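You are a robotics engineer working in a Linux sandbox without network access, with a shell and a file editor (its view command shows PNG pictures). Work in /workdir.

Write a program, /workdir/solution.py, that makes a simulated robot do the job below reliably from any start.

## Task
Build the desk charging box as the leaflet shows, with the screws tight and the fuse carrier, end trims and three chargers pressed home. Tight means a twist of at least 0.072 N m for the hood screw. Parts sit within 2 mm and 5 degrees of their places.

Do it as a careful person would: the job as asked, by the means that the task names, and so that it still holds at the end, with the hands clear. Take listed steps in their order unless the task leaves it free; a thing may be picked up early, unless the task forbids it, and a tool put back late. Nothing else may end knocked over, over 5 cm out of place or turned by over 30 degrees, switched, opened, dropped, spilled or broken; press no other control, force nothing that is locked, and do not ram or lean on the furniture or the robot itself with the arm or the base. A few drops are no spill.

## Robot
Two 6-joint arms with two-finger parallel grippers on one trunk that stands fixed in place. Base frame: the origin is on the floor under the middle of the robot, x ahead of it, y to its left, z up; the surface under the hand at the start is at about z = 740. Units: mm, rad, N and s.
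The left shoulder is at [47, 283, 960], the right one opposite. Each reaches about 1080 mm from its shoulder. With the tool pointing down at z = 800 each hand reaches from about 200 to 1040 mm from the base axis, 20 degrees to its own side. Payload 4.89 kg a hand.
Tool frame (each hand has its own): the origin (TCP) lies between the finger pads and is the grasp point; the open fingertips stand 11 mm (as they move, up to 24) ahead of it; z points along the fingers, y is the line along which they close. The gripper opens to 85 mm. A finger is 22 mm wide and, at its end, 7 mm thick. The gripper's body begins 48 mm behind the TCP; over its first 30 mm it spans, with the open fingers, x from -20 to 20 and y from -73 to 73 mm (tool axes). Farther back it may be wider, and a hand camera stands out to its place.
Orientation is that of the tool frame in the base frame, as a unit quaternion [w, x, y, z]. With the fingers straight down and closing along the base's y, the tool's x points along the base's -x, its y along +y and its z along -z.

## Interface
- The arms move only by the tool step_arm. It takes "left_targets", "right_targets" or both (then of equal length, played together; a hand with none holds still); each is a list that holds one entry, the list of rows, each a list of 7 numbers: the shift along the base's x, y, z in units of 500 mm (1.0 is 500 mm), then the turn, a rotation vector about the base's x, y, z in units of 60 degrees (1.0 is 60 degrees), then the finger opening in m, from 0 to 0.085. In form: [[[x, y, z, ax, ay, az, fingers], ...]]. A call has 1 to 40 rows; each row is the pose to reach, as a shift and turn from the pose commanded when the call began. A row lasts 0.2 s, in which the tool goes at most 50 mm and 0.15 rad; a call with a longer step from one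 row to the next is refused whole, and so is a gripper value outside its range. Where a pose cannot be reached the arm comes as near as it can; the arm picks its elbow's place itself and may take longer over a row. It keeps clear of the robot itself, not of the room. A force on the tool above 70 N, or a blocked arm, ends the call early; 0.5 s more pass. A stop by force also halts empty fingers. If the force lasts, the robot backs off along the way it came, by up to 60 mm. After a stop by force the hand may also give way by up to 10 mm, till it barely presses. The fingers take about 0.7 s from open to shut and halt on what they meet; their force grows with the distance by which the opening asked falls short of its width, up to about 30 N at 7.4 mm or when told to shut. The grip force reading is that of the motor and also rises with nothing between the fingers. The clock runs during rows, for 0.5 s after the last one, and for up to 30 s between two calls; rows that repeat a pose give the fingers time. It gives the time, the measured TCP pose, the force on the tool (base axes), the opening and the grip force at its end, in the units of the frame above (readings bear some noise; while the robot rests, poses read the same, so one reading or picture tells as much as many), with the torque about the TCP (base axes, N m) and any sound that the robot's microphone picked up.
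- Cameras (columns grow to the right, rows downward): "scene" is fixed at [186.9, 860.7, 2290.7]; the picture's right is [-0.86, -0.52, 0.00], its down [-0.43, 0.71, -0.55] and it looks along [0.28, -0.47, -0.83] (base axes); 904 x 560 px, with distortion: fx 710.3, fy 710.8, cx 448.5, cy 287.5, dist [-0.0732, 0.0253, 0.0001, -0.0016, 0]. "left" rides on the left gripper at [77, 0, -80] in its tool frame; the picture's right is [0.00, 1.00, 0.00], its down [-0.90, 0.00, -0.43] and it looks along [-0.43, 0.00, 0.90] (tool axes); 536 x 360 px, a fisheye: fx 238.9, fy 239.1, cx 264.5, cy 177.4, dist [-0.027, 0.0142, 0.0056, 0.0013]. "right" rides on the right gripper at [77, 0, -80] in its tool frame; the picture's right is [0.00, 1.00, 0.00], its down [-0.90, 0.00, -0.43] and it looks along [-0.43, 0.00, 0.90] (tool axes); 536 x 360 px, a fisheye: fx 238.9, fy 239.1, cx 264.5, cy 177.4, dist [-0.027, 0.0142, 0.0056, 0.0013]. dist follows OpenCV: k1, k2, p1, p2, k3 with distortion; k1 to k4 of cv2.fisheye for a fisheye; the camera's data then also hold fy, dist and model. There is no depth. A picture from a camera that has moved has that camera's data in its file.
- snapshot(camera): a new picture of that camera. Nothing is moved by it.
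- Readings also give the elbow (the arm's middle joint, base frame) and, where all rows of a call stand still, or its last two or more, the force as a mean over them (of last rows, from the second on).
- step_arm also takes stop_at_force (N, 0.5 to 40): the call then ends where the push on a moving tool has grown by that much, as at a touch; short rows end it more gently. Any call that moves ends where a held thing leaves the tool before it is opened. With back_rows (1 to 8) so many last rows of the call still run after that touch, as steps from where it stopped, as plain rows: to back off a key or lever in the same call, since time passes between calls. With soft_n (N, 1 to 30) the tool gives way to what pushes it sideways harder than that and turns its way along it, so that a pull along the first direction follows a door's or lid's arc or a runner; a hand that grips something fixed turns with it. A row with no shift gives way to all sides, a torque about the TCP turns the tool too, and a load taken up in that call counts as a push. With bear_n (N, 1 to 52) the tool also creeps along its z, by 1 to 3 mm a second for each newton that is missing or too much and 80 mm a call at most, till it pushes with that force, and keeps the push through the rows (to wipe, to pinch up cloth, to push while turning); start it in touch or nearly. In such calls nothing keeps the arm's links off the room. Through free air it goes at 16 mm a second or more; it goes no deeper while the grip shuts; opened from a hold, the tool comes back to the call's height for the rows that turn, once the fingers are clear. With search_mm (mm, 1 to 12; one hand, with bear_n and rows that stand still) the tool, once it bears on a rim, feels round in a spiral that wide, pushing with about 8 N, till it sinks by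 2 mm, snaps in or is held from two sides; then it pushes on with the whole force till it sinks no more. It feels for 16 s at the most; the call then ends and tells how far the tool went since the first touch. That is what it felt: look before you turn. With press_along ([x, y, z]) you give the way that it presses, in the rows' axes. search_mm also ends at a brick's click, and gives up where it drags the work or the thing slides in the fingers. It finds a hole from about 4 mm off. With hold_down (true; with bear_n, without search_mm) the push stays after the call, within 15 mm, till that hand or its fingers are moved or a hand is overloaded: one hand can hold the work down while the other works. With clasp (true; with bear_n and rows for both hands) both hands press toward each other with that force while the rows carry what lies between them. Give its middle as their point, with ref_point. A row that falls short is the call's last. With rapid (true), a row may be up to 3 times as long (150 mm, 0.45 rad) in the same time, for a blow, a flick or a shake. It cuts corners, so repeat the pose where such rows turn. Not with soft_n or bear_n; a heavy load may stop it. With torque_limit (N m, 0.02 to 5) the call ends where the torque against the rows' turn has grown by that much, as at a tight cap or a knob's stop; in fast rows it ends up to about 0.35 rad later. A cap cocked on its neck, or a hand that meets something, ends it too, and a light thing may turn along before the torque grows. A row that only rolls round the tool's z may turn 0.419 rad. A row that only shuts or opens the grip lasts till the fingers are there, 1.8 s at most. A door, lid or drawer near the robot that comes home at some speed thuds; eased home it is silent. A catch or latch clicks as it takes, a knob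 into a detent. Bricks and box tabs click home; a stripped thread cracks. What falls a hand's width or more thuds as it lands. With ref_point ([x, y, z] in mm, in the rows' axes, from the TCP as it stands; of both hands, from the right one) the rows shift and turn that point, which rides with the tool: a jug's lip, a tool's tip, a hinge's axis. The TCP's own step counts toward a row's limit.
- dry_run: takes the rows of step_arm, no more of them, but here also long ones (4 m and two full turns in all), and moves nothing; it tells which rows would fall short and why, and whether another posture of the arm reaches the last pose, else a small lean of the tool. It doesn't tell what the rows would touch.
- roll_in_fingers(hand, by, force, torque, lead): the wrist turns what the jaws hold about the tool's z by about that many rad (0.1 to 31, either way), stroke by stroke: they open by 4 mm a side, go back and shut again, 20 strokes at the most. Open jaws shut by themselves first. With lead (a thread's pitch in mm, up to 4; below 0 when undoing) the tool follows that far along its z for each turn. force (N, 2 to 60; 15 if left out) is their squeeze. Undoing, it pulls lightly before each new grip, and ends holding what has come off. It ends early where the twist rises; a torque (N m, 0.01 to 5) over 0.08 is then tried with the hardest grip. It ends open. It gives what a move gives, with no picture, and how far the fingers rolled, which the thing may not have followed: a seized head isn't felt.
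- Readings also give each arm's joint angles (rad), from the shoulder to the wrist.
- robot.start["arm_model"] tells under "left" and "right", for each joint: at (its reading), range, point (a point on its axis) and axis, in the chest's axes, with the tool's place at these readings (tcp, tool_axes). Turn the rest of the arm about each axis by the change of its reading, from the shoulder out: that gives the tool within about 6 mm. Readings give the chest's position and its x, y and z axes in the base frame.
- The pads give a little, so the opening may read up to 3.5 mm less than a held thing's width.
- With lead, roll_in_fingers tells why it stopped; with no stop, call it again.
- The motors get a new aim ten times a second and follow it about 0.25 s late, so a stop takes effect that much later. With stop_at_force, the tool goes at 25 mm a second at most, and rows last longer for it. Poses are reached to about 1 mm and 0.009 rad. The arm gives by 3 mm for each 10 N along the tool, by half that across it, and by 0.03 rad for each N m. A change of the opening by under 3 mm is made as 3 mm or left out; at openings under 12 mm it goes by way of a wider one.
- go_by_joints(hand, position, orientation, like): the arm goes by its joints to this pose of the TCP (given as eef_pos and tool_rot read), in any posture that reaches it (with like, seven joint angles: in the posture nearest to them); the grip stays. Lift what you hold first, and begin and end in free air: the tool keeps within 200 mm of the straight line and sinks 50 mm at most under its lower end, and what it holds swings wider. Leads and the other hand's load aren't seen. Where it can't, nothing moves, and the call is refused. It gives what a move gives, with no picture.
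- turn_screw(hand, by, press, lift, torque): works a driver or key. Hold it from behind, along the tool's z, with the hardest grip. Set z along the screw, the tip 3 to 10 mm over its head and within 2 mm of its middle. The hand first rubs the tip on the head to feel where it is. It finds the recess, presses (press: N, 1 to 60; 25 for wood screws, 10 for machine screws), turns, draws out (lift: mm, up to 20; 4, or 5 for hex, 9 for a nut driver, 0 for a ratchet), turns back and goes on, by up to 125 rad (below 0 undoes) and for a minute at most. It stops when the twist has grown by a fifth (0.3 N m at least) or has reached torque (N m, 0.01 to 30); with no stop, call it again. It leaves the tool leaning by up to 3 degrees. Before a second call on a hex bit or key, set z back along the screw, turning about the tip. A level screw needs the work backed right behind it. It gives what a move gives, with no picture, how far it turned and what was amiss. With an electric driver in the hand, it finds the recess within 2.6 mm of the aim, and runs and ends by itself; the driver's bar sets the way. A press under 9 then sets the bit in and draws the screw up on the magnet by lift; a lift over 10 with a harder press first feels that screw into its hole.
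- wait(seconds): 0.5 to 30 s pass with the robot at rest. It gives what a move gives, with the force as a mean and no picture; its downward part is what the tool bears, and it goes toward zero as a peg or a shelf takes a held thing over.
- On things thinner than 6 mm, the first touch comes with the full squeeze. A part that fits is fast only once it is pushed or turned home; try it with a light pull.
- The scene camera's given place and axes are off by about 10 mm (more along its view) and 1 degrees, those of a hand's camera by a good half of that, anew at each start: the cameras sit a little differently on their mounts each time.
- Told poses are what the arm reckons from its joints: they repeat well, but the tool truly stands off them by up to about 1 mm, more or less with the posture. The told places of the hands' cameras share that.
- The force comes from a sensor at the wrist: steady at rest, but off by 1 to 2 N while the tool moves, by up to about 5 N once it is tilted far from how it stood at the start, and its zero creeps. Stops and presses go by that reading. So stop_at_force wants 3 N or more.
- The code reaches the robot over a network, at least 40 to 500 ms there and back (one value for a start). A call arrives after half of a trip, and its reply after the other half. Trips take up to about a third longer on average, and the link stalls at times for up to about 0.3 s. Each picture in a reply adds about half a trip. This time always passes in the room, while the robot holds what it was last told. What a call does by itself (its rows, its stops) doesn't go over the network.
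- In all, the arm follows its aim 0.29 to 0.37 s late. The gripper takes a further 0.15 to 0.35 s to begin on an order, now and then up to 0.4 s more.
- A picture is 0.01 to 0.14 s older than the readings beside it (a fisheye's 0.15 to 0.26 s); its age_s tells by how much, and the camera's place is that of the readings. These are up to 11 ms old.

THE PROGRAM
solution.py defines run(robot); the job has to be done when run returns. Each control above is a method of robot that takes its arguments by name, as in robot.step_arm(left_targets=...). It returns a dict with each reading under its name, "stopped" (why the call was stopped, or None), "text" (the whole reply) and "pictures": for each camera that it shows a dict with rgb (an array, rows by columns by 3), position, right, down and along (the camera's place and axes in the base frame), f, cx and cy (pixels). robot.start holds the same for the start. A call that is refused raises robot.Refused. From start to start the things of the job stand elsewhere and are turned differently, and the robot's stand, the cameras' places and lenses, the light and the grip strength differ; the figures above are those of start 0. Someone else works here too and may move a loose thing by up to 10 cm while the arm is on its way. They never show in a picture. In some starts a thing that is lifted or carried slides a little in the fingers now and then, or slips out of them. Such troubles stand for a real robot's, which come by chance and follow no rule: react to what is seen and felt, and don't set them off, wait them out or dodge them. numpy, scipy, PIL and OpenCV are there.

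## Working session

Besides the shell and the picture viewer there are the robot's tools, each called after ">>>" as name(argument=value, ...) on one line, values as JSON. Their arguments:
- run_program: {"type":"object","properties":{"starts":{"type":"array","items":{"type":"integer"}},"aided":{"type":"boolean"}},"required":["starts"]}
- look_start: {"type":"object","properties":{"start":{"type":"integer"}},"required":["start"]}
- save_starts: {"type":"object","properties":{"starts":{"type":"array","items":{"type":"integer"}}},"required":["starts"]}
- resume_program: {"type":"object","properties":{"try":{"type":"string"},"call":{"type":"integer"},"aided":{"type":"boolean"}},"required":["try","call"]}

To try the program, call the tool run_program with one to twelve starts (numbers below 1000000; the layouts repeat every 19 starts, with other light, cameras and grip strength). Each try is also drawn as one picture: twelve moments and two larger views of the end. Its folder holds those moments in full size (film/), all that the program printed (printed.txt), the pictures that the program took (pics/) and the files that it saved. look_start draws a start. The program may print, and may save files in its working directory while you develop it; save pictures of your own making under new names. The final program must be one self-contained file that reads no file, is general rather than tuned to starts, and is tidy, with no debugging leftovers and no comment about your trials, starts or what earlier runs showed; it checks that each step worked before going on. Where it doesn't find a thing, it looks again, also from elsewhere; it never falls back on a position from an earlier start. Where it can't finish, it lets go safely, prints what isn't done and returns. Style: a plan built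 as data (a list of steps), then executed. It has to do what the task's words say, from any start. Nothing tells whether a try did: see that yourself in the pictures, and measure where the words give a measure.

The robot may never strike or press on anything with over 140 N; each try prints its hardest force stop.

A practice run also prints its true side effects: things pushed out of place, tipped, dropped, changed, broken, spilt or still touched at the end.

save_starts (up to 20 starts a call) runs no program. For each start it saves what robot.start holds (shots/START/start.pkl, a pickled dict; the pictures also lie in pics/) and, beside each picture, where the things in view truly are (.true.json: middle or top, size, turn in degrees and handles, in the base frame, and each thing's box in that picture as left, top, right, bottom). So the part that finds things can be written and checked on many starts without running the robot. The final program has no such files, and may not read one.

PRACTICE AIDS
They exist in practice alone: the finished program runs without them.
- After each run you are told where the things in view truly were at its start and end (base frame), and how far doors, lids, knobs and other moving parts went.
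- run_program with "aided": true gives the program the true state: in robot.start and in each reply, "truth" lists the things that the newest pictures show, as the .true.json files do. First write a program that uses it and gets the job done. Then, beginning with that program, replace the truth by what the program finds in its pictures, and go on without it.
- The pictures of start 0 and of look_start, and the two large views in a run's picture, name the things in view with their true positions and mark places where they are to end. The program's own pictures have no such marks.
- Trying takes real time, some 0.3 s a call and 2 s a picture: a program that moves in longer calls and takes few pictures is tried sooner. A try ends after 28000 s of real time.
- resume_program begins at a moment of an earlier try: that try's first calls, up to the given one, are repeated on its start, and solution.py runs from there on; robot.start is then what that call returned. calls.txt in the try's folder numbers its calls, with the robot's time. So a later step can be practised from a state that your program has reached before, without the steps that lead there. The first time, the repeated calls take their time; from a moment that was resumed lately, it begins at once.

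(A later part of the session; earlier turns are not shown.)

```bash
cd /workdir; cat dev/chaos.py dev/bars_only.py dev/full.py dev/hooks.py dev/build.sh; ls runs/040_start114 | head -30; grep -n "" runs/040_start114/log.txt | sed -n 1,90p | cut -c1-170
```

```text
# practice only: opens the fingers in mid-carry, to exercise the recovery
_CH = dict(rng=None, done=set())
_P = {'green bar': .4, 'brown bar': .4, 'blue bar': .4, 'hood': .2, 'driver': 0, 'screw': .12, 'fuse carrier': .25, 'trim': .2, 'charger': .15}
_send = Arm.send
def _csend(self, poses, **o):
    if _CH['rng'] is None: _CH['rng'] = np.random.default_rng(int(self.robot.start['pictures']['left']['rgb'][::7, ::7].sum()))
    rng, t = _CH['rng'], self.held
    if t is None or o or len(poses) < 5 or gap(poses[0], poses[-1])[0] < 60 or id(t) in _CH['done'] or rng.random() > _P.get(t.kind, .12):
        return _send(self, poses, **o)
    _CH['done'].add(id(t)); k = int(rng.integers(1, len(poses) + 1))
    if k > 3 and _send(self, poses[:k - 3]): return 'stopped'
    self.asked = min(OPEN, self.width + 14); self.held = None
    _send(self, poses[max(0, k - 3):k] + [poses[k - 1]] * 2)
    t.place, t.lost = self.tool @ inverse(self.grip), True
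    log('CHAOS', t.kind, desc(t.place))
    raise Trouble(f"the {t.kind} was released (test)")
Arm.send = _csend
PLAN = PLAN[:7]


def log_done(c, step):
    if step.action == 'survey':
        for t in c.things:
            if t.kind in _NAME.values(): log('VS', t.kind, versus(c, t))
    elif step.kind: log('DONE', step, versus(c, c.seated(step)))
    snap(c)
def run(robot):
    robot = _Spy(robot); c = restore(robot, Builder) if _STATE else Builder(robot)
    try:
        left = c.build(PLAN); c.finish(); print('LEFT %d' % len(left) if left else 'BUILT'); log('END', len(left))
    except Exception:
        log(_tb.format_exc()); print(_tb.format_exc()[-300:])
    snap(c)


# ======== dev hooks
import time as _time, pickle as _pickle, traceback as _tb, os as _os
np.set_printoptions(suppress=True, linewidth=200, precision=2)
_T0 = _time.time(); _N = [0, 0]; _LOG = open('log.txt', 'w'); _TRUTH = {}
def log(*a):
    print('[%d %.0fs]' % (_N[0], _time.time() - _T0), *a, file=_LOG, flush=True)
def desc(T): return '%s y%.1f t%.1f' % (T[:3, 3].round(1), heading(T), tilt(T))
def rel(A, B):
    r = inverse(A) @ B; return '%s %s' % (r[:3, 3].round(2), np.degrees(rotation_vector(r)).round(1))
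class _Spy:
    def __init__(s, r): s._r = r; s.start = r.start; s.Refused = r.Refused; s.seen = list(r.start.get('truth') or []); s.truth = []
    def __getattr__(s, k):
        f = getattr(s._r, k)
        def g(**kw):
            o = f(**kw); _N[0] += 1; s.last = o
            if o.get('truth'): s.truth = o['truth']; s.seen = o['truth'] + [t for t in getattr(s, 'seen', []) if all(t['name'] != u['name'] or np.linalg.norm(np.subtract(t['centre'], u['centre'])) > 8 for u in o['truth'])]
            if k == 'snapshot': return o
            h = kw.get('hand') or ('left' if 'left_targets' in kw else 'right' if 'right_targets' in kw else None)
            opt = {a: b for a, b in kw.items() if not a.endswith('_targets')}
            n = len(kw[h + '_targets'][0]) if k == 'step_arm' else ''
            extra = [l for l in o['text'].split('\n') if l and not l.startswith(('left_', 'right_', 'chest', 'time', 'truth')) and 'joints allow' not in l]
            hs = [h] if h else ['left', 'right']
            log('   ', k, n, opt or '', *['%s %s F%s M%s w%s g%s' % (h[0], o[h + '_eef_pos'], o[h + '_wrist_force'], o[h + '_wrist_torque'], o[h + '_gripper_width'], o[h + '_grasp_force']) for h in hs if h + '_eef_pos' in o], 't', o.get('time'), ('STOP ' + str(o['stopped'])) if o['stopped'] else '', ' | '.join(extra)[:600])
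            return o
        return g
_picture = Cell.picture
def _pic(self, arm):
    v = _picture(self, arm); v.n = _N[1]; _N[1] += 1
    p = dict(v.picture); p['rgb'] = None
    _pickle.dump(dict(pic=p, png=cv2.imencode('.png', v.picture['rgb'])[1], tool=v.tool, mount=arm.mount, white=arm.white, hand=arm.name, screens=vars(v.screens), opening=arm.opening,
        things=[(t.kind, t.place) for t in self.lying()], held=[(a.held.kind, a.tool @ inverse(a.grip)) for a in self.arms if a.held is not None], truth=getattr(self.robot, 'truth', None), call=_N[0]), open('w%03d.pkl' % v.n, 'wb'))
    log('    picture', v.n, arm.name)
    return v
Cell.picture = _pic
_STATE = None
def snap(c, **extra):
    idx = lambda t: None if t is None else c.things.index(t)
    d = dict(things=[{k: v for k, v in vars(t).items() if k != 'views'} for t in c.things], room=vars(c.room),
        arms=[dict(mount=a.mount, white=a.white, asked=a.asked, held=idx(a.held), grip=a.grip, width=a.width) for a in c.arms],
        start={k: c.robot.start[k] for k in ('arm_model', 'chest position')}, extra=extra, call=_N[0],
        more={k: v for k, v in vars(c).items() if k not in ('robot', 'left', 'right', 'arms', 'things', 'room') and k in ('table','driver_home','surveyed')})
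    _pickle.dump(d, open('state_%04d.pkl' % _N[0], 'wb')); log('snap', _N[0], extra)
def restore(robot, cls):
    import base64
    d = _pickle.loads(base64.b64decode(_STATE)); robot.start = {**d['start'], **robot.start}; _N[0] = d['call']
    c = cls(robot); c.room = Boxes(**d['room']); c.things = [Thing(**t) for t in d['things']]; vars(c).update(d.get('more', {}))
    for a, s in zip(c.arms, d['arms']):
        vars(a).update(s); a.held = None if s['held'] is None else c.things[s['held']]
    c.extra = d['extra']
    return c

_NAME={'charging box foot':'foot','green busbar':'green bar','brown busbar':'brown bar','blue busbar':'blue bar','fuse block':'fuse block','switch module':'switch','socket module':'socket','usb module':'usb','window hood':'hood','fuse carrier':'fuse carrier','hood screw':'screw','end trim':'trim','cube charger':'charger'}
def versus(c, t):
    """how a thing's believed pose differs from the nearest truth seen"""
    T = [u for u in c.robot.seen if _NAME.get(u['name']) == t.kind]
    if not T: return 'no truth'
    u = min(T, key=lambda u: np.linalg.norm(u['centre'] - t.centre)); k = 360 // len(t.shape.twins)
    return 'd%s yaw %.0f tilt %.0f/%.0f' % ((t.centre - u['centre']).round(1), (heading(t.place) - u['yaw'] + k / 2) % k - k / 2, tilt(t.place), u['tilt'])
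#!/bin/bash
# build.sh [extra dev files... | state.pkl]  -> solution.py
cd /workdir; cat src/*.py > solution.py
for f in "$@"; do
  if [[ $f == *.pkl ]]; then echo "_STATE = '$(base64 -w0 $f)'" >> solution.py; else cat $f >> solution.py; fi
done
python3 -c "import ast;ast.parse(open('/workdir/solution.py').read())" && wc -l solution.py
calls.txt
film
film.png
log.txt
pics
printed.txt
solution.py
state_0111.pkl
state_0225.pkl
w000.pkl
w001.pkl
w002.pkl
w003.pkl
w004.pkl
w005.pkl
w006.pkl
w007.pkl
w008.pkl
w009.pkl
w010.pkl
w011.pkl
w012.pkl
w013.pkl
w014.pkl
w015.pkl
w016.pkl
w017.pkl
w018.pkl
w019.pkl
w020.pkl
1:[0 0s] STEP survey None 0
2:[1 1s]     step_arm 10  l [399.6, 420.2, 1220.2] F[0.5, 0.0, 0.2] M[0.01, 0.07, 0.0] w85.3 g0.0 t 2.7  
3:[2 2s]     step_arm 5  r [630.0, -400.3, 1009.7] F[0.1, 0.7, 0.1] M[-0.12, 0.02, 0.01] w85.3 g0.0 t 4.6  
4:[3 3s]     picture 0 right
5:[4 4s]     step_arm 20  r [725.2, -381.6, 1065.4] F[-0.4, 0.4, 0.9] M[-0.05, -0.03, -0.03] w85.3 g0.0 t 9.6  
6:[5 5s]     step_arm 5  r [779.1, -401.0, 1010.1] F[-0.4, 0.7, 0.7] M[-0.1, -0.01, -0.04] w85.3 g0.0 t 11.3  
7:[6 6s]     picture 1 right
8:[7 7s]     step_arm 8  r [780.4, -129.8, 1009.9] F[-0.5, 0.4, 0.6] M[-0.07, -0.04, -0.05] w85.3 g0.0 t 13.8  
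9:[8 8s]     picture 2 right
10:[9 9s]     step_arm 5  r [629.9, -129.5, 1009.8] F[0.0, 0.3, 0.5] M[-0.02, 0.01, -0.03] w85.3 g0.0 t 15.7  
11:[10 10s]     picture 3 right
12:[11 11s]     step_arm 12  r [400.1, -320.2, 1220.1] F[0.2, 0.9, 0.0] M[-0.12, 0.04, -0.01] w85.3 g0.0 t 18.9  
13:[12 12s]     step_arm 9  l [630.4, 469.5, 1009.5] F[-0.6, 0.3, 0.0] M[-0.04, -0.1, 0.0] w85.3 g0.0 t 21.4  
14:[13 13s]     picture 4 left
15:[14 14s]     step_arm 5  l [779.8, 470.1, 1010.8] F[0.2, 0.5, -0.9] M[-0.07, -0.02, -0.02] w85.3 g0.1 t 23.3  
16:[15 14s]     picture 5 left
17:[16 15s]     step_arm 9  l [779.7, 170.0, 1009.1] F[-0.1, 0.7, -1.1] M[-0.09, -0.07, -0.02] w85.3 g0.0 t 25.9  
18:[17 16s]     picture 6 left
19:[18 17s]     step_arm 5  l [630.5, 169.7, 1010.6] F[0.1, 0.2, 0.4] M[-0.02, 0.01, 0.0] w85.3 g0.1 t 27.8  
20:[19 18s]     picture 7 left
21:[19 38s] large foot 0.61 [671.9   4.5 740. ] y-94.2 t0.0
22:[19 64s] large hood 0.70 [932.7 -15.1 752. ] y-90.1 t0.0
23:[19 79s] large green bar 0.56 [797.  -14.8 762. ] y89.9 t0.0
24:[19 96s] large brown bar 0.58 [832.8 -14.9 762. ] y90.0 t0.0
25:[19 112s] large blue bar 0.58 [868.9 -15.1 762. ] y90.0 t0.0
26:[19 164s] large bar board 0.68 [878.1 -15.1 740. ] y-0.1 t0.0
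27:[19 189s] large module board 0.55 [800.2 330.4 740. ] y2.9 t0.0
28:[19 260s] large tray 0.45 [ 762.5 -361.3  740. ] y-0.7 t0.0
29:[19 275s] large stand 0.70 [ 932.7 -310.   740. ] y0.3 t0.0
30:[19 278s] driver 0.57 [ 932.3 -309.4  740.6] y0.8 t0.2
31:[19 283s] leaflet 0.78 [978.3 -15.9 740. ] y0.3 t30.0
32:[19 290s] walls [np.float64(223.0000604068946), np.float64(-652.1556637759513)]
33:[20 299s]     step_arm 14  l [399.6, 419.9, 1219.4] F[-0.4, 0.3, -0.3] M[-0.04, -0.08, 0.0] w85.3 g0.1 t 61.4  
34:[21 301s]     step_arm 14  r [724.2, -436.9, 874.0] F[0.3, 1.0, 0.1] M[-0.16, 0.05, 0.01] w85.3 g0.0 t 65.0  
35:[22 301s]     picture 8 right
36:[23 302s]     step_arm 5  r [726.7, -296.6, 874.3] F[0.2, -0.1, 0.6] M[0.01, 0.06, 0.0] w85.3 g0.1 t 66.9  
37:[24 303s]     picture 9 right
38:[25 304s]     step_arm 4  r [802.6, -297.8, 876.1] F[-0.2, 0.6, 0.5] M[-0.09, 0.02, -0.05] w85.3 g0.0 t 68.6  
39:[26 305s]     picture 10 right
40:[27 306s]     step_arm 5  r [801.6, -438.1, 876.1] F[-0.1, 0.8, 0.7] M[-0.12, 0.05, -0.07] w85.3 g0.1 t 70.5  
41:[28 307s]     picture 11 right
42:[28 311s]   blob orange 0.74 [686. 438.]
43:[29 313s]     step_arm 15  r [400.3, -320.0, 1220.1] F[0.1, 0.5, 0.4] M[-0.07, 0.02, -0.01] w85.3 g0.1 t 75.9  
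44:[30 315s]     step_arm 13  l [703.9, 445.4, 874.1] F[-0.4, 0.4, 0.1] M[-0.06, -0.06, 0.0] w85.3 g0.0 t 79.3  
45:[31 316s]     picture 12 left
46:[32 318s]     step_arm 20  l [703.1, 439.1, 874.6] F[-0.6, 0.1, -0.1] M[-0.01, -0.07, 0.01] w85.3 g0.0 t 84.3  
47:[33 318s]     step_arm 2  l [701.4, 438.8, 873.6] F[-0.2, -0.6, 0.3] M[0.1, -0.03, -0.02] w85.3 g0.0 t 85.4  
48:[34 320s]     picture 13 left
49:[34 324s] small fuse block 0.71 [684.  429.2 758.3] y96.2 t110.3
50:[34 325s]   blob blue 0.83 [767. 298.]
51:[35 327s]     step_arm 5  l [761.8, 287.0, 854.2] F[0.1, 0.1, 0.0] M[-0.01, 0.01, -0.01] w85.3 g0.1 t 90.7  
52:[36 328s]     picture 14 left
53:[37 329s]     step_arm 14  l [778.1, 293.4, 854.9] F[1.0, -0.2, -0.7] M[0.01, 0.13, -0.04] w85.3 g0.0 t 94.4  
54:[38 330s]     picture 15 left
55:[38 332s] small usb 0.76 [769.5 297.5 752. ] y-75.0 t0.0
56:[38 335s]   blob black 0.84 [ 748. -399.]
57:[39 337s]     step_arm 16  l [399.6, 419.9, 1219.6] F[0.4, 0.5, -0.3] M[-0.05, 0.05, 0.0] w85.3 g0.0 t 101.4  
58:[40 339s]     step_arm 15  r [787.8, -405.0, 838.0] F[-0.1, 0.3, 0.4] M[-0.04, -0.02, 0.0] w85.3 g0.0 t 105.2  
59:[41 340s]     picture 16 right
60:[42 342s]     step_arm 20  r [735.7, -385.3, 846.9] F[0.5, -0.3, 0.0] M[0.05, 0.05, 0.02] w85.3 g0.0 t 110.2  
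61:[43 343s]     step_arm 2  r [733.2, -383.0, 846.9] F[0.4, -0.3, -0.1] M[0.06, 0.04, 0.03] w85.3 g0.1 t 111.3  
62:[44 344s]     picture 17 right
63:[44 354s] small switch 0.19 trim 0.88 [ 745.7 -397.3  752. ] y-0.5 t0.0
64:[44 357s]   blob black 0.82 [ 750. -302.]
65:[45 359s]     step_arm 4  r [735.1, -286.3, 846.6] F[0.4, -0.8, -0.2] M[0.14, 0.06, 0.01] w85.3 g0.1 t 118.2  
66:[46 360s]     picture 18 right
67:[47 362s]     step_arm 14  r [766.1, -286.1, 846.5] F[-0.2, 0.6, 0.5] M[-0.09, -0.03, -0.03] w85.3 g0.1 t 121.9  
68:[48 363s]     picture 19 right
69:[48 377s] small switch 0.21 trim 0.87 [ 746.3 -302.4  752. ] y179.9 t0.0
70:[48 381s]   blob black 0.79 [742. 371.]
71:[49 385s]     step_arm 15  r [399.8, -319.9, 1220.4] F[0.9, 0.4, 0.2] M[-0.06, 0.14, -0.01] w85.3 g0.1 t 131.6  
72:[50 387s]     step_arm 16  l [771.1, 360.9, 851.0] F[-0.1, 0.7, -0.5] M[-0.09, -0.03, 0.01] w85.3 g0.0 t 135.7  
73:[51 388s]     picture 20 left
74:[52 390s]     step_arm 20  l [733.0, 375.5, 856.1] F[-0.7, 0.9, -0.1] M[-0.1, -0.1, 0.0] w85.3 g0.1 t 140.7  
75:[53 391s]     step_arm 2  l [730.9, 375.1, 855.9] F[-0.8, 1.0, 0.1] M[-0.14, -0.14, -0.01] w85.3 g0.1 t 141.8  
76:[54 392s]     picture 21 left
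77:[54 398s] small switch 0.63 [744.3 364.8 752. ] y-90.8 t0.0
78:[54 402s]   blob red 0.80 [797. 226.]
79:[55 403s]     step_arm 5  l [782.4, 237.9, 866.2] F[0.1, 0.7, 0.6] M[-0.09, 0.01, -0.01] w85.3 g0.0 t 146.7  
80:[56 404s]     picture 22 left
81:[57 407s]     step_arm 20  l [788.4, 239.7, 867.8] F[0.9, 0.4, -1.8] M[-0.08, 0.05, -0.03] w85.3 g0.1 t 151.7  
82:[58 407s]     step_arm 1  l [787.9, 239.0, 867.9] F[0.9, 0.1, -1.1] M[-0.02, 0.08, -0.02] w85.3 g0.1 t 152.6  
83:[59 408s]     picture 23 left
84:[59 410s] small fuse carrier 0.69 [805.8 217.3 748.5] y-89.0 t57.7
85:[59 414s]   blob white 0.81 [677. 358.]
86:[60 416s]     step_arm 5  l [707.3, 348.1, 849.2] F[0.5, 0.2, -0.4] M[-0.03, 0.06, -0.01] w85.3 g0.0 t 158.1  
87:[61 417s]     picture 24 left
88:[62 419s]     step_arm 20  l [667.4, 362.0, 854.8] F[-0.8, 0.9, 0.0] M[-0.12, -0.12, -0.01] w85.3 g0.0 t 163.1  
89:[63 420s]     step_arm 2  l [665.9, 362.8, 855.0] F[-1.1, 1.1, 0.4] M[-0.17, -0.18, -0.02] w85.3 g0.1 t 164.2  
90:[64 421s]     picture 25 left
```

```bash
cd /workdir; cat dev/lib.py; cat src/g_arm.py
```

```text
"""loads src/*.py into one namespace, plus offline helpers"""
import glob, pickle, os, json, time
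for _f in sorted(glob.glob('/workdir/src/*.py')):
    exec(compile(open(_f).read(), _f, 'exec'))
log=print
def rel(A, B):
    r = inverse(A) @ B; return '%s %s' % (r[:3, 3].round(2), np.degrees(rotation_vector(r)).round(1))
from PIL import Image, ImageDraw
np.set_printoptions(suppress=True, linewidth=170, precision=2)
def tile(ims, cols, out='/workdir/pics/a.png'):
    ims=[Image.fromarray(i) if isinstance(i,np.ndarray) else i for i in ims]
    w=max(i.size[0] for i in ims);h=max(i.size[1] for i in ims)
    W=Image.new('RGB',(w*cols,h*((len(ims)+cols-1)//cols)))
    for i,im in enumerate(ims): W.paste(im,((i%cols)*w,(i//cols)*h))
    W.save(out)
def q2R(q): return Rotation.from_quat([q[1], q[2], q[3], q[0]]).as_matrix()
def table_white(pics):
    px=np.concatenate([p['rgb'][20:200:3,90:440:3].reshape(-1,3) for p in pics]).astype(float)
    ch=px/px.sum(1,keepdims=True).clip(1); ok=(abs(ch-1/3).max(1)<0.06)&(px.mean(1)>70)
    return np.median(px[ok],0)
def old_views(run):
    V=[pickle.load(open(f,'rb')) for f in sorted(glob.glob(f'/workdir/runs/{run}/v*.pkl'))]
    out=[None]*len(V)
    for h in ('left','right'):
        ids=[i for i,v in enumerate(V) if v['cam']==h]
        if not ids: continue
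        m=find_mount([V[i]['pic'] for i in ids[:4]]); w=table_white([V[i]['pic'] for i in ids])
        for i in ids:
            p=V[i]['pic']; R=Rotation.from_matrix(np.column_stack([p['right'],p['down'],p['along']])).as_matrix()@MOUNT[:3,:3].T
            T=pose(R,V[i]['p']); out[i]=View(p,T,m,w,gripper_boxes(85).grown(1).at(T)); out[i].truth=V[i]['truth']; out[i].hand=h
    return out
class Zoom:
    def __init__(s, view, P, half, size=420, gain=1, gamma=1, up=None):
        w=unit(np.asarray(P,float)-view.eye); r=unit(np.cross(w,up if up is not None else (Z if abs(w[2])<.97 else X))); u=np.cross(r,w)
        s.view=view; s.P=np.asarray(P,float); s.r=r; s.u=u; s.w=w; s.k=size/2/half; s.size=size
        t=(np.arange(size)+.5-size/2)/s.k; G=s.P+t[None,:,None]*r-t[:,None,None]*u; uv=view.project(G).astype(np.float32)
        im=cv2.remap(view.image,uv[...,0],uv[...,1],cv2.INTER_CUBIC)
        s.im=Image.fromarray((255*np.clip(im*gain/255,0,1)**gamma).astype(np.uint8)); s.d=ImageDraw.Draw(s.im)
    def px(s,Q):
        d=np.asarray(Q,float)-s.view.eye; q=s.view.eye+d*((s.P-s.view.eye)@s.w/(d@s.w))[...,None]-s.P
        return np.stack([q@s.r,-q@s.u],-1)*s.k+s.size/2
    def shape(s,shape,T,others=None,col=(0,255,0)):
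        for x,y in s.px(carry(T,Edges(shape,T,s.view,others).points)): s.d.rectangle([x-1,y-1,x,y],fill=col)
        return s
    def text(s,t): s.d.text((3,3),str(t),fill=(255,255,0)); return s
def ortho(view,T,xr,yr,k=8,gain=1,gamma=1,step=5,label=''):
    xs=np.arange(xr[0],xr[1],1/k)+.5/k; ys=np.arange(yr[1],yr[0],-1/k)-.5/k
    G=carry(T,np.stack(np.broadcast_arrays(xs[None],ys[:,None],0.),-1)); uv=view.project(G).astype(np.float32)
    im=Image.fromarray((255*np.clip(cv2.remap(view.image,uv[...,0],uv[...,1],cv2.INTER_CUBIC)*gain/255,0,1)**gamma).astype(np.uint8)); d=ImageDraw.Draw(im,'RGBA')
    for x in np.arange(np.ceil(xr[0]/step)*step,xr[1],step): u=(x-xr[0])*k; d.line([(u,0),(u,len(ys))],fill=(255,255,0,45)); d.text((u+1,0),'%g'%x,fill=(255,255,0,255))
    for y in np.arange(np.ceil(yr[0]/step)*step,yr[1],step): v=(yr[1]-y)*k; d.line([(0,v),(len(xs),v)],fill=(255,255,0,45)); d.text((0,v+1),'%g'%y,fill=(255,255,0,255))
    d.text((30,12),label,fill=(0,255,255,255)); return im
def desc(T): return 'p %s yaw %.1f tilt %.1f'%(T[:3,3].round(1),heading(T),tilt(T))
def load_view(run,n):
    d=pickle.load(open(glob.glob(f'/workdir/runs/{run}*')[0]+f'/w{n:03d}.pkl' if not os.path.isdir(f'/workdir/runs/{run}') else f'/workdir/runs/{run}/w{n:03d}.pkl','rb')); p=d['pic']; p['rgb']=cv2.imdecode(d['png'],1)
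    v=View(p,d['tool'],d['mount'],d['white'],Boxes(**d['screens'])); v.d=d; v.n=n; v.picture=p; return v
def load_views(run):
    r=run if os.path.isdir(f'/workdir/runs/{run}') else os.path.basename(glob.glob(f'/workdir/runs/{run}*')[0])
    return [load_view(r,n) for n in range(len(glob.glob(f'/workdir/runs/{r}/w*.pkl')))]
def offline(state, cls=None, start=None):
    d=pickle.load(open(state,'rb')); s=int(state.split('_start')[1].split('/')[0]) if start is None else start
    class R: start=pickle.load(open(f'/workdir/shots/{s%19}/start.pkl','rb'))
    c=(cls or Fitter)(R); c.room=Boxes(**d['room']); c.things=[Thing(**t) for t in d['things']]; vars(c).update(d.get('more', {}))
    for a,st in zip(c.arms,d['arms']):
        vars(a).update(st); a.held=None if st['held'] is None else c.things[st['held']]
        a.tool=c.home(a); a.joints=a.solve(a.tool)
    return c
def draw_screw(z,T,col=(0,255,0)):
    n=z.size; yy,xx=np.mgrid[:n,:n]; m=np.zeros((n,n),np.uint8)
    for b,(x,y) in zip(BEADS,z.px(carry(T,BEADS[:,:3]))): m|=((xx-x)**2+(yy-y)**2<(b[3]*z.k)**2)
    for cnt in cv2.findContours(m,cv2.RETR_LIST,cv2.CHAIN_APPROX_NONE)[0]:
        for x,y in cnt[::3,0]: z.d.point((int(x),int(y)),fill=col)
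    return z
NAME={'charging box foot':'foot','green busbar':'green bar','brown busbar':'brown bar','blue busbar':'blue bar','fuse block':'fuse block','switch module':'switch','socket module':'socket','usb module':'usb','window hood':'hood','fuse carrier':'fuse carrier','hood screw':'screw','end trim':'trim','cube charger':'charger'}
def all_truth(V):
    out={}
    for v in V:
        for t in v.d['truth'] or []: out[(t['name'],*np.round(np.array(t['centre'][:2])/3))]=dict(t,kind=NAME.get(t['name'],t['name']))
    return list(out.values())
def survey_views(run):
    V=load_views(run); out=[]
    for h in ('right','left'):
        W=[v for v in V if v.d['hand']==h]; m=find_mount([v.picture for v in W[:4]])
        N=[View(v.picture,v.tool,m,(1,1,1),v.screens) for v in W]; w=table_grey(N[:4])
        for n,v in zip(N,W): n.white=w.astype(np.float32); n.d=v.d; n.n=v.n; n.picture=v.picture
        out+=N
    return sorted(out,key=lambda v:v.n)


# ---------------------------------------------------------------- arms

UPPER_ARM, FOREARM, WRIST_ASIDE, WRIST_AHEAD, TOOL_LENGTH = 425.0, 392.0, 127.0, 100.0, 242.0
OPEN, EMPTY = 85.0, 1.0


class Arm:
    """One arm: its readings, its kinematics and the rows that move it."""

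    def __init__(self, robot, name):
        self.robot, self.name = robot, name
        self.sign = -1 if name == "left" else 1
        model = robot.start["arm_model"][name]
        self.base = np.array(robot.start["chest position"]) + model["point"][0]
        self.limits = np.delete(np.array(model["range"]), 2, axis=0) + (0.06, -0.06)
        self.limits[4] = 0.3, np.pi - 0.3
        self.asked = OPEN
        self.mount, self.white = MOUNT, np.full(3, 140.0)
        self.held = self.grip = self.width = None
        self.read(robot.start)

    def read(self, reply):
        w, x, y, z = reply[self.name + "_tool_rot"]
        self.tool = pose(Rotation.from_quat([x, y, z, w]).as_matrix(), reply[self.name + "_eef_pos"])
        self.opening = float(reply[self.name + "_gripper_width"])
        self.force = np.array(reply[self.name + "_wrist_force"], float)
        self.torque = np.array(reply[self.name + "_wrist_torque"], float)
        self.text = reply.get("text", "")
        self.joints = np.delete(np.array(reply[self.name + "_joint angles"], float), 2)
        return reply

    def solve(self, tool):
        """Joint angles for a tool pose, elbow up; None where it is out of reach."""
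        along = tool[:3, 2]
        wrist = tool[:3, 3] - TOOL_LENGTH * along - self.base
        radius = np.hypot(*wrist[:2])
        if radius < 2 * WRIST_ASIDE:
            return None
        azimuth = np.arctan2(wrist[1], wrist[0]) - np.arcsin(self.sign * WRIST_ASIDE / radius)
        ahead, aside = np.array([[np.cos(azimuth), np.sin(azimuth), 0], [-np.sin(azimuth), np.cos(azimuth), 0]])
        link = unit(np.cross(along, aside))
        out, up = (wrist - WRIST_AHEAD * link) @ ahead, (wrist - WRIST_AHEAD * link)[2]
        bend = (out ** 2 + up ** 2 - UPPER_ARM ** 2 - FOREARM ** 2) / (2 * UPPER_ARM * FOREARM)
        if abs(bend) > 1:
            return None
        elbow = np.arccos(bend)
        lift = np.arctan2(out, up) - np.arctan2(FOREARM * np.sin(elbow), UPPER_ARM + FOREARM * bend)
        joints = np.array([self.sign * azimuth, lift, elbow, lift + elbow - np.arctan2(-link[2], link @ ahead),
                           np.arccos(np.clip(self.sign * along @ aside, -1, 1)),
                           self.sign * np.arctan2(link @ tool[:3, 1], -link @ tool[:3, 0])])
        return joints if ((joints >= self.limits[:, 0]) & (joints <= self.limits[:, 1])).all() else None

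    def _frames(self, joints):
        swing, lift, elbow, pitch, yaw, roll = joints
        plane = pose(None, self.base) @ turn(Z, np.degrees(self.sign * swing))
        upper = plane @ turn(Y, np.degrees(lift))
        fore = upper @ shift(z=UPPER_ARM) @ turn(Y, np.degrees(elbow))
        wrist = fore @ shift(z=FOREARM) @ turn(Y, -np.degrees(pitch))
        lean = turn(X, self.sign * (90 - np.degrees(yaw)))
        flange = wrist @ shift(WRIST_AHEAD, self.sign * WRIST_ASIDE) @ lean @ DOWN
        return upper, fore, wrist, flange @ turn(Z, self.sign * np.degrees(roll)) @ shift(z=TOOL_LENGTH)

    def forward(self, joints):
        return self._frames(joints)[-1]

    def links(self, joints):
        """Boxes round upper arm, forearm and wrist."""
        upper, fore, wrist, tool = self._frames(joints)
        s = self.sign
        return Boxes.union([
            Boxes.spanning([(-55, 55, s * 80, s * 200, -60, UPPER_ARM + 60)]).at(upper),
            Boxes.spanning([(-42, 42, -45, 45, -55, FOREARM)]).at(fore),
            Boxes.spanning([(-40, 40, -s * 60, s * 85, -40, 40), (-58, 60, s * 87, s * 167, -40, 40)]).at(wrist),
            Boxes.spanning([(-38, 38, -38, 38, -TOOL_LENGTH - 58, -150)]).at(tool)])

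    def above(self, tool):
        return self.tool[2, 3] - tool[2, 3]

    def load(self):
        """What the hand holds, in the tool frame."""
        return Boxes() if self.held is None else self.held.shape.bulk.at(inverse(self.grip))

    def body(self):
        return Boxes.union([self.links(self.joints), hand_boxes(self.opening).at(self.tool), self.load().at(self.tool)])

    def holds(self, width):
        return max(width - 4.5, EMPTY) < self.opening < width + 2.5

    def check_fingers(self):
        """Notes it if the held thing has left the fingers or turned between them."""
        thing, gone = self.held, self.opening < EMPTY or "left the tool" in self.text
        if thing is None or (self.holds(self.width) and not gone):
            return
        if not gone:
            self.width = self.opening + 1
            raise Trouble(f"the {thing.kind} turned in the fingers")
        thing.place, thing.lost, self.held = self.tool @ inverse(self.grip), True, None
        raise Trouble(f"the {thing.kind} left the fingers")

    def line(self, start, end, pace=40.0):
        distance, angle = gap(start, end)
        count = int(max(distance / pace, angle / 7.5)) + 1
        return [between(start, end, (k + 1) / count) for k in range(count)]

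    def sweep(self, start, end):
        """Joint angles on the straight way between two postures, one for each row."""
        fine = [self.forward(joints) for joints in np.linspace(start, end, 7)]
        steps = np.array([gap(a, b) for a, b in zip(fine, fine[1:])])
        count = int(6 * (steps / (43, 7.8)).max()) + 1
        return list(np.linspace(start, end, count + 1)[1:])

    def send(self, poses, **options):
        """Plays poses as rows. Gives why it stopped, or None."""
        for first in range(0, len(poses), 20):
            rows = [[*(p[:3, 3] - self.tool[:3, 3]) / 500, *rotation_vector(p @ inverse(self.tool)) / (np.pi / 3),
                     self.asked / 1000] for p in poses[first:first + 20]]
            reply = self.read(self.robot.step_arm(**{self.name + "_targets": [np.array(rows).tolist()]}, **options))
            self.check_fingers()
            if reply["stopped"]:
                return reply["stopped"]
            if first + 20 < len(poses) and gap(self.tool, poses[first + 19])[0] > 6:
                return "fell short"
        return None

    def slide(self, target, pace=40.0, **options):
        """A straight move."""
        return self.send(self.line(self.tool, target, pace) + [target], **options)

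    def settle(self, target, way=-Z, within=0.35):
        """Lines the tool up for a move along this way. Joints stick in tiny moves, so it steps aside and back."""
        aside = moved(target, 1.5 * unit(np.cross(Z, target[:3, 3] - self.base)) - 3 * way)
        for _ in range(3):
            miss = (self.tool - target)[:3, 3]
            log("    settle", miss.round(1))
            lined_up = np.linalg.norm(np.cross(miss, way)) < within and gap(self.tool, target)[1] < 0.4
            if lined_up and abs(miss @ way) < 1.2:
                return
            self.send([*self.line(self.tool, aside, 10), aside, between(aside, target, 0.6), target])

    def fingers(self, opening):
        self.asked = float(np.clip(opening, 0, OPEN))
        self.send([self.tool] * 3)

    def feel(self, target, pace=2.0):
        """Goes toward the target until the tool touches something. Tells whether it did."""
        return self.slide(target, pace, stop_at_force=5) is not None

    def bear(self, force, poses=None):
        """Pushes straight down with this force, standing still or on the way through these poses."""
        return self.send(poses or [self.tool] * 10, bear_n=force, press_along=[0, 0, -1])
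```

```bash
cd /workdir; cat dev/lg.sh; for s in 114 126 128; do echo "== $s"; grep -v "step_arm\|picture\|settle\|wait" runs/040_start$s/log.txt | awk '/STEP fit green/{f=1} f' | cut -c1-130 | head -48; ls runs/040_start$s/state*; done
```

```text
#!/bin/bash
f=$(ls -d /workdir/runs/$1* | head -1)/log.txt
grep -v "^\[[0-9]* [0-9]*s\]     \(step_arm\|picture\|wait\|settle\)" $f | cut -c1-${2:-200}
== 114
[111 671s] STEP fit green bar (34, 0.0, 8.0) 0
[117 682s]   box 0.71 [ 0.13 -0.15  0.14] [-0. -0.  0.]
[123 692s] examine green bar 0.57 [796.6 -14.7 762. ] y89.9 t0.0
[123 693s] take green bar right 5.0 [ 0.   0.  28.4] y180.0 t180.0 7.0
[125 695s]   confirm 0.57 [-0.   -0.55  0.  ] [0.  0.  0.1]
[133 704s] CHAOS green bar [668.5 -29.4 794.1] y86.0 t0.3
[133 704s] TROUBLE fit green bar the green bar was released (test)
[133 704s] STEP fit green bar (34, 0.0, 8.0) 1
[135 706s] searching green bar
[141 720s] large green bar 0.38 [682.1 -28.5 762. ] y85.9 t0.0
[141 723s] large green bar 0.50 [679.7 -30.2 752. ] y85.9 t0.0
[141 728s] large green bar 0.56 [679.4 -30.5 740. ] y85.7 t0.0
[141 732s] large green bar 0.56 [679.5 -30.5 740. ] y85.7 t0.0
[141 738s] large green bar 0.56 [679.5 -30.5 740. ] y85.7 t0.0
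[141 745s] large green bar 0.56 [679.5 -30.5 740. ] y85.7 t0.0
[146 758s] examine green bar 0.44 [688.1 -39.5 740. ] y85.9 t0.0
[146 760s] TROUBLE fit green bar the fingers do not get at the green bar
[146 760s] STEP fit green bar (34, 0.0, 8.0) 2
[151 768s] examine green bar 0.82 [678.8 -36.4 742.5] y85.9 t42.5
[151 770s] TROUBLE fit green bar the fingers do not get at the green bar
[151 770s] STEP fit green bar (34, 0.0, 8.0) 3
[156 777s] examine green bar 0.60 [680.3 -35.4 742.5] y85.9 t42.5
[156 779s] drag green bar right [-151.2   52.3    0. ] [677.  -35.2 774.4] y-94.1 t180.0
[158 783s]   confirm 0.14 [0.  0.5 0. ] [-0.  -0.   0.3]
[158 783s] TROUBLE fit green bar the green bar does not show where it was
[158 783s] STEP fit green bar (34, 0.0, 8.0) 4
[160 786s] searching green bar
[166 799s] large green bar 0.41 [682.8 -35.  762. ] y85.5 t0.0
[166 804s] large green bar 0.52 [682.5 -21.4 752. ] y85.8 t0.0
[166 809s] large green bar 0.53 [682.1 -26.5 752. ] y85.8 t0.0
[166 813s] large green bar 0.53 [682.1 -26.7 752. ] y85.8 t0.0
[166 817s] large green bar 0.53 [682.1 -26.7 752. ] y85.8 t0.0
[166 822s] large green bar 0.53 [682.1 -26.7 752. ] y85.8 t0.0
[170 834s] examine green bar 0.70 [687.6 -31.  749.2] y85.7 t44.0
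[170 837s] drag green bar right [39.9 -3.   0. ] [684.2 -30.8 781. ] y-94.3 t180.0
[172 840s]   confirm 0.26 [-0.    0.35  0.  ] [ 0.  -0.  -0.1]
[179 852s] examine green bar 0.33 [704.9 -28.  741.6] y91.6 t71.1
[179 856s] TROUBLE fit green bar the fingers do not get at the green bar
[179 856s] STEP fit green bar (34, 0.0, 8.0) 5
[184 865s] examine green bar 0.45 [690.1 -40.9 740.4] y87.8 t86.4
[184 866s] TROUBLE fit green bar the fingers do not get at the green bar
[184 866s] STEP fit green bar (34, 0.0, 8.0) 6
[190 875s] examine green bar 0.39 [690.5 -46.  744.7] y87.3 t86.9
[190 876s] TROUBLE fit green bar the fingers do not get at the green bar
[190 876s] STEP fit green bar (34, 0.0, 8.0) 7
[192 879s] searching green bar
[199 891s] large green bar 0.48 [684.8 -32.6 762. ] y85.9 t0.0
[199 894s] large green bar 0.48 [685.7 -26.4 752. ] y86.0 t0.0
runs/040_start114/state_0111.pkl
runs/040_start114/state_0225.pkl
== 126
[109 639s] STEP fit green bar (34, 0.0, 8.0) 0
[115 649s]   box 0.73 [ 0.34 -0.39  0.24] [-0.  -0.  -0.1]
[121 659s] examine green bar 0.58 [697.3 -14.4 762. ] y89.8 t0.0
[121 659s] take green bar right 5.0 [ 0.   0.  28.4] y180.0 t180.0 7.0
[123 662s]   confirm 0.65 [0.   0.02 0.  ] [-0.  -0.  -0.1]
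[130 670s] CHAOS green bar [564.4  20.6 793.9] y75.7 t0.1
[130 670s] TROUBLE fit green bar the green bar was released (test)
[130 670s] STEP fit green bar (34, 0.0, 8.0) 1
[132 671s] searching green bar
[138 685s] large green bar 0.46 [562.7  20.6 762. ] y75.5 t0.0
[138 691s] large green bar 0.56 [562.1  23.3 752. ] y75.7 t0.0
[138 696s] large green bar 0.56 [562.1  23.4 752. ] y75.7 t0.0
[138 701s] large green bar 0.56 [562.1  23.4 752. ] y75.7 t0.0
[138 708s] large green bar 0.56 [562.1  23.4 752. ] y75.7 t0.0
[138 714s] large green bar 0.56 [562.1  23.4 752. ] y75.7 t0.0
[144 731s] examine green bar 0.74 [570.9  22.9 750.7] y75.9 t44.9
[144 734s] drag green bar left [-57.4  55.7   0. ] [567.4  23.8 782.4] y-104.1 t180.0
[147 743s]   confirm 0.24 [0.01 0.97 0.  ] [-0.  -0.   0.6]
[147 743s] TROUBLE fit green bar the green bar does not show where it was
[147 743s] STEP fit green bar (34, 0.0, 8.0) 2
[153 752s] examine green bar 0.57 [567.2  19.5 750.7] y75.7 t44.9
[153 755s] drag green bar left [-40.8  68.8   0. ] [563.8  20.4 782.4] y-104.3 t180.0
[155 759s]   confirm 0.38 [0.01 1.42 0.  ] [ 0.  -0.   0.6]
[163 772s] examine green bar 0.52 [532.4  81.4 749.7] y78.4 t44.9
[163 772s] take green bar right 5.0 [ 0.   0.  28.4] y180.0 t180.0 4.5
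[167 779s]   confirm 0.61 [-0.   -1.14 -0.  ] [-0.  0.  0.]
[173 785s] TROUBLE fit green bar the fingers met something on their way to the green bar
[173 785s] STEP fit green bar (34, 0.0, 8.0) 3
[182 799s] examine green bar 0.63 [537.9  71.8 750.5] y78.1 t44.9
[182 799s] take green bar left 5.0 [ 0.   0.  28.4] y-0.0 t180.0 4.5
[184 802s]   confirm 0.59 [-0.    0.66  0.  ] [ 0.   0.  -0.3]
[190 807s] TROUBLE fit green bar the fingers met something on their way to the green bar
[190 807s] STEP fit green bar (34, 0.0, 8.0) 4
[192 809s] searching green bar
[199 824s] large green bar 0.36 [533.2  73.4 762. ] y77.7 t0.0
[199 827s] large green bar 0.48 [529.5  71.2 752. ] y78.3 t0.0
[199 830s] large green bar 0.48 [529.5  71.2 752. ] y78.3 t0.0
[199 833s] large green bar 0.48 [529.5  71.3 752. ] y78.3 t0.0
[199 835s] large green bar 0.53 [528.4  73.2 754.5] y78.0 t90.0
[199 838s] large green bar 0.53 [528.4  73.2 754.5] y78.0 t90.0
[204 853s] examine green bar 0.66 [529.6  71.3 757.8] y78.2 t133.9
[204 854s] take green bar right 5.0 [-34.    0.  -18.4] y180.0 t0.0 7.0
[208 862s]   confirm 0.43 [ 0.01  0.65 -0.  ] [-0.   0.   0.9]
[214 867s] TROUBLE fit green bar the fingers met something on their way to the green bar
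[214 867s] STEP fit green bar (34, 0.0, 8.0) 5
[222 881s] examine green bar 0.57 [530.6  71.  755.4] y79.7 t133.2
[222 881s] take green bar left 5.0 [-34.    0.  -18.4] y-0.0 t0.0 3.0
[225 885s]   confirm 0.32 [ 0.    0.35 -0.  ] [ 0.  -0.   0.5]
runs/040_start126/state_0109.pkl
runs/040_start126/state_0299.pkl
== 128
[166 794s] STEP fit green bar (34, 0.0, 8.0) 0
[172 803s]   box 0.76 [ 0.07  0.27 -0.11] [ 0.  -0.  -0.1]
[178 813s] examine green bar 0.63 [747.4  35.7 762. ] y89.9 t0.0
[178 813s] take green bar left 5.0 [ 0.   0.  28.4] y-0.0 t180.0 7.0
[180 815s]   confirm 0.67 [0.  0.1 0. ] [-0.  -0.   0.1]
[189 826s]   box 0.75 [-0.3  -0.03 -0.  ] [0. 0. 0.]
[194 831s]   box 0.75 [ 0.4 -0.   0. ] [ 0.  0. -0.]
[198 836s]   touch [ 0.5 -0.   0. ]
[199 838s]   bear [ 0.7 -0.1  0. ] [-0.7  0.6  7.1]
[208 853s]   box 0.70 [ 0.22 -0.1   0.03] [-0. -0. -0.]
[208 854s] SEAT green bar 0.50 at seat 0.50 [ 0.24 -0.01 -0.13] [-0.2 -0.1  0. ]
[208 854s] DONE fit green bar d[-0.1  1.1 -0.1] yaw 0 tilt 0/0
[208 854s] snap 208 {}
[208 854s] STEP press green bar (34, 0.0, 8.0) 0
[210 857s]   box 0.59 [ 0.22  0.1  -0.06] [ 0. -0. -0.]
[212 860s]   press touch [-0.5 -0.2 -0.2]
[212 860s] PRESSED green bar True -0.2
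[215 864s]   box 0.66 [ 0.17  0.5  -0.01] [-0.  0. -0.]
[217 866s]   press touch [ 0.7 -0.3 -0.1]
[217 866s] PRESSED green bar True -0.1
[218 868s] DONE press green bar d[ 0.5  0.7 -0.1] yaw 0 tilt 0/0
[218 868s] snap 218 {}
[218 868s] STEP fit brown bar (34, -12.5, 8.0) 0
[224 878s] examine brown bar 0.63 [783.8  35.6 762. ] y89.9 t0.0
[224 878s] take brown bar left 5.0 [ 0.   0.  36.4] y-0.0 t180.0 7.0
[226 880s]   confirm 0.67 [0.   0.18 0.  ] [-0.  -0.  -0.1]
[232 885s] CHAOS brown bar [783.5  35.3 813.5] y89.8 t0.5
[232 885s] TROUBLE fit brown bar the brown bar was released (test)
[232 885s] STEP fit brown bar (34, -12.5, 8.0) 1
[233 886s] searching brown bar
[240 897s] large brown bar 0.75 [783.6  36.  762. ] y90.0 t0.0
[240 900s] large brown bar 0.75 [783.6  36.  762. ] y90.0 t0.0
[240 903s] large brown bar 0.75 [783.6  36.  762. ] y90.0 t0.0
[240 905s] large brown bar 0.75 [783.6  36.  762. ] y90.0 t0.0
[240 907s] large brown bar 0.75 [783.6  36.  762. ] y90.0 t0.0
[240 909s] large brown bar 0.75 [783.6  36.  762. ] y90.0 t0.0
[244 917s] examine brown bar 0.64 [784.1  36.  762. ] y90.0 t0.0
[244 917s] take brown bar left 5.0 [ 0.   0.  36.4] y-0.0 t180.0 7.0
[246 921s]   confirm 0.66 [-0.    0.34  0.  ] [-0.   0.  -0.2]
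[253 929s]   box 0.69 [-0.89 -0.29 -0.  ] [-0. -0. -0.]
[256 933s]   box 0.65 [ 0.05 -0.07  0.  ] [-0.  -0.   0.1]
[259 937s]   touch [ 0.1 -0.3  0.3]
[260 939s]   bear [ 0.3 -0.5  0.2] [-1.5  0.9  6.8]
[268 950s]   box 0.59 [ 0.36  0.07 -0.03] [-0.  0.  0.]
[268 951s] SEAT brown bar 0.50 at seat 0.45 [-3.95  5.44 -2.76] [-0.1 -2.9 -1.7]
[268 951s] DONE fit brown bar d[ 0.7  0.9 -0.2] yaw 0 tilt 0/0
[268 951s] snap 268 {}
[268 951s] STEP press brown bar (34, -12.5, 8.0) 0
runs/040_start128/state_0166.pkl
runs/040_start128/state_0208.pkl
runs/040_start128/state_0218.pkl
runs/040_start128/state_0268.pkl
runs/040_start128/state_0278.pkl
runs/040_start128/state_0490.pkl
```

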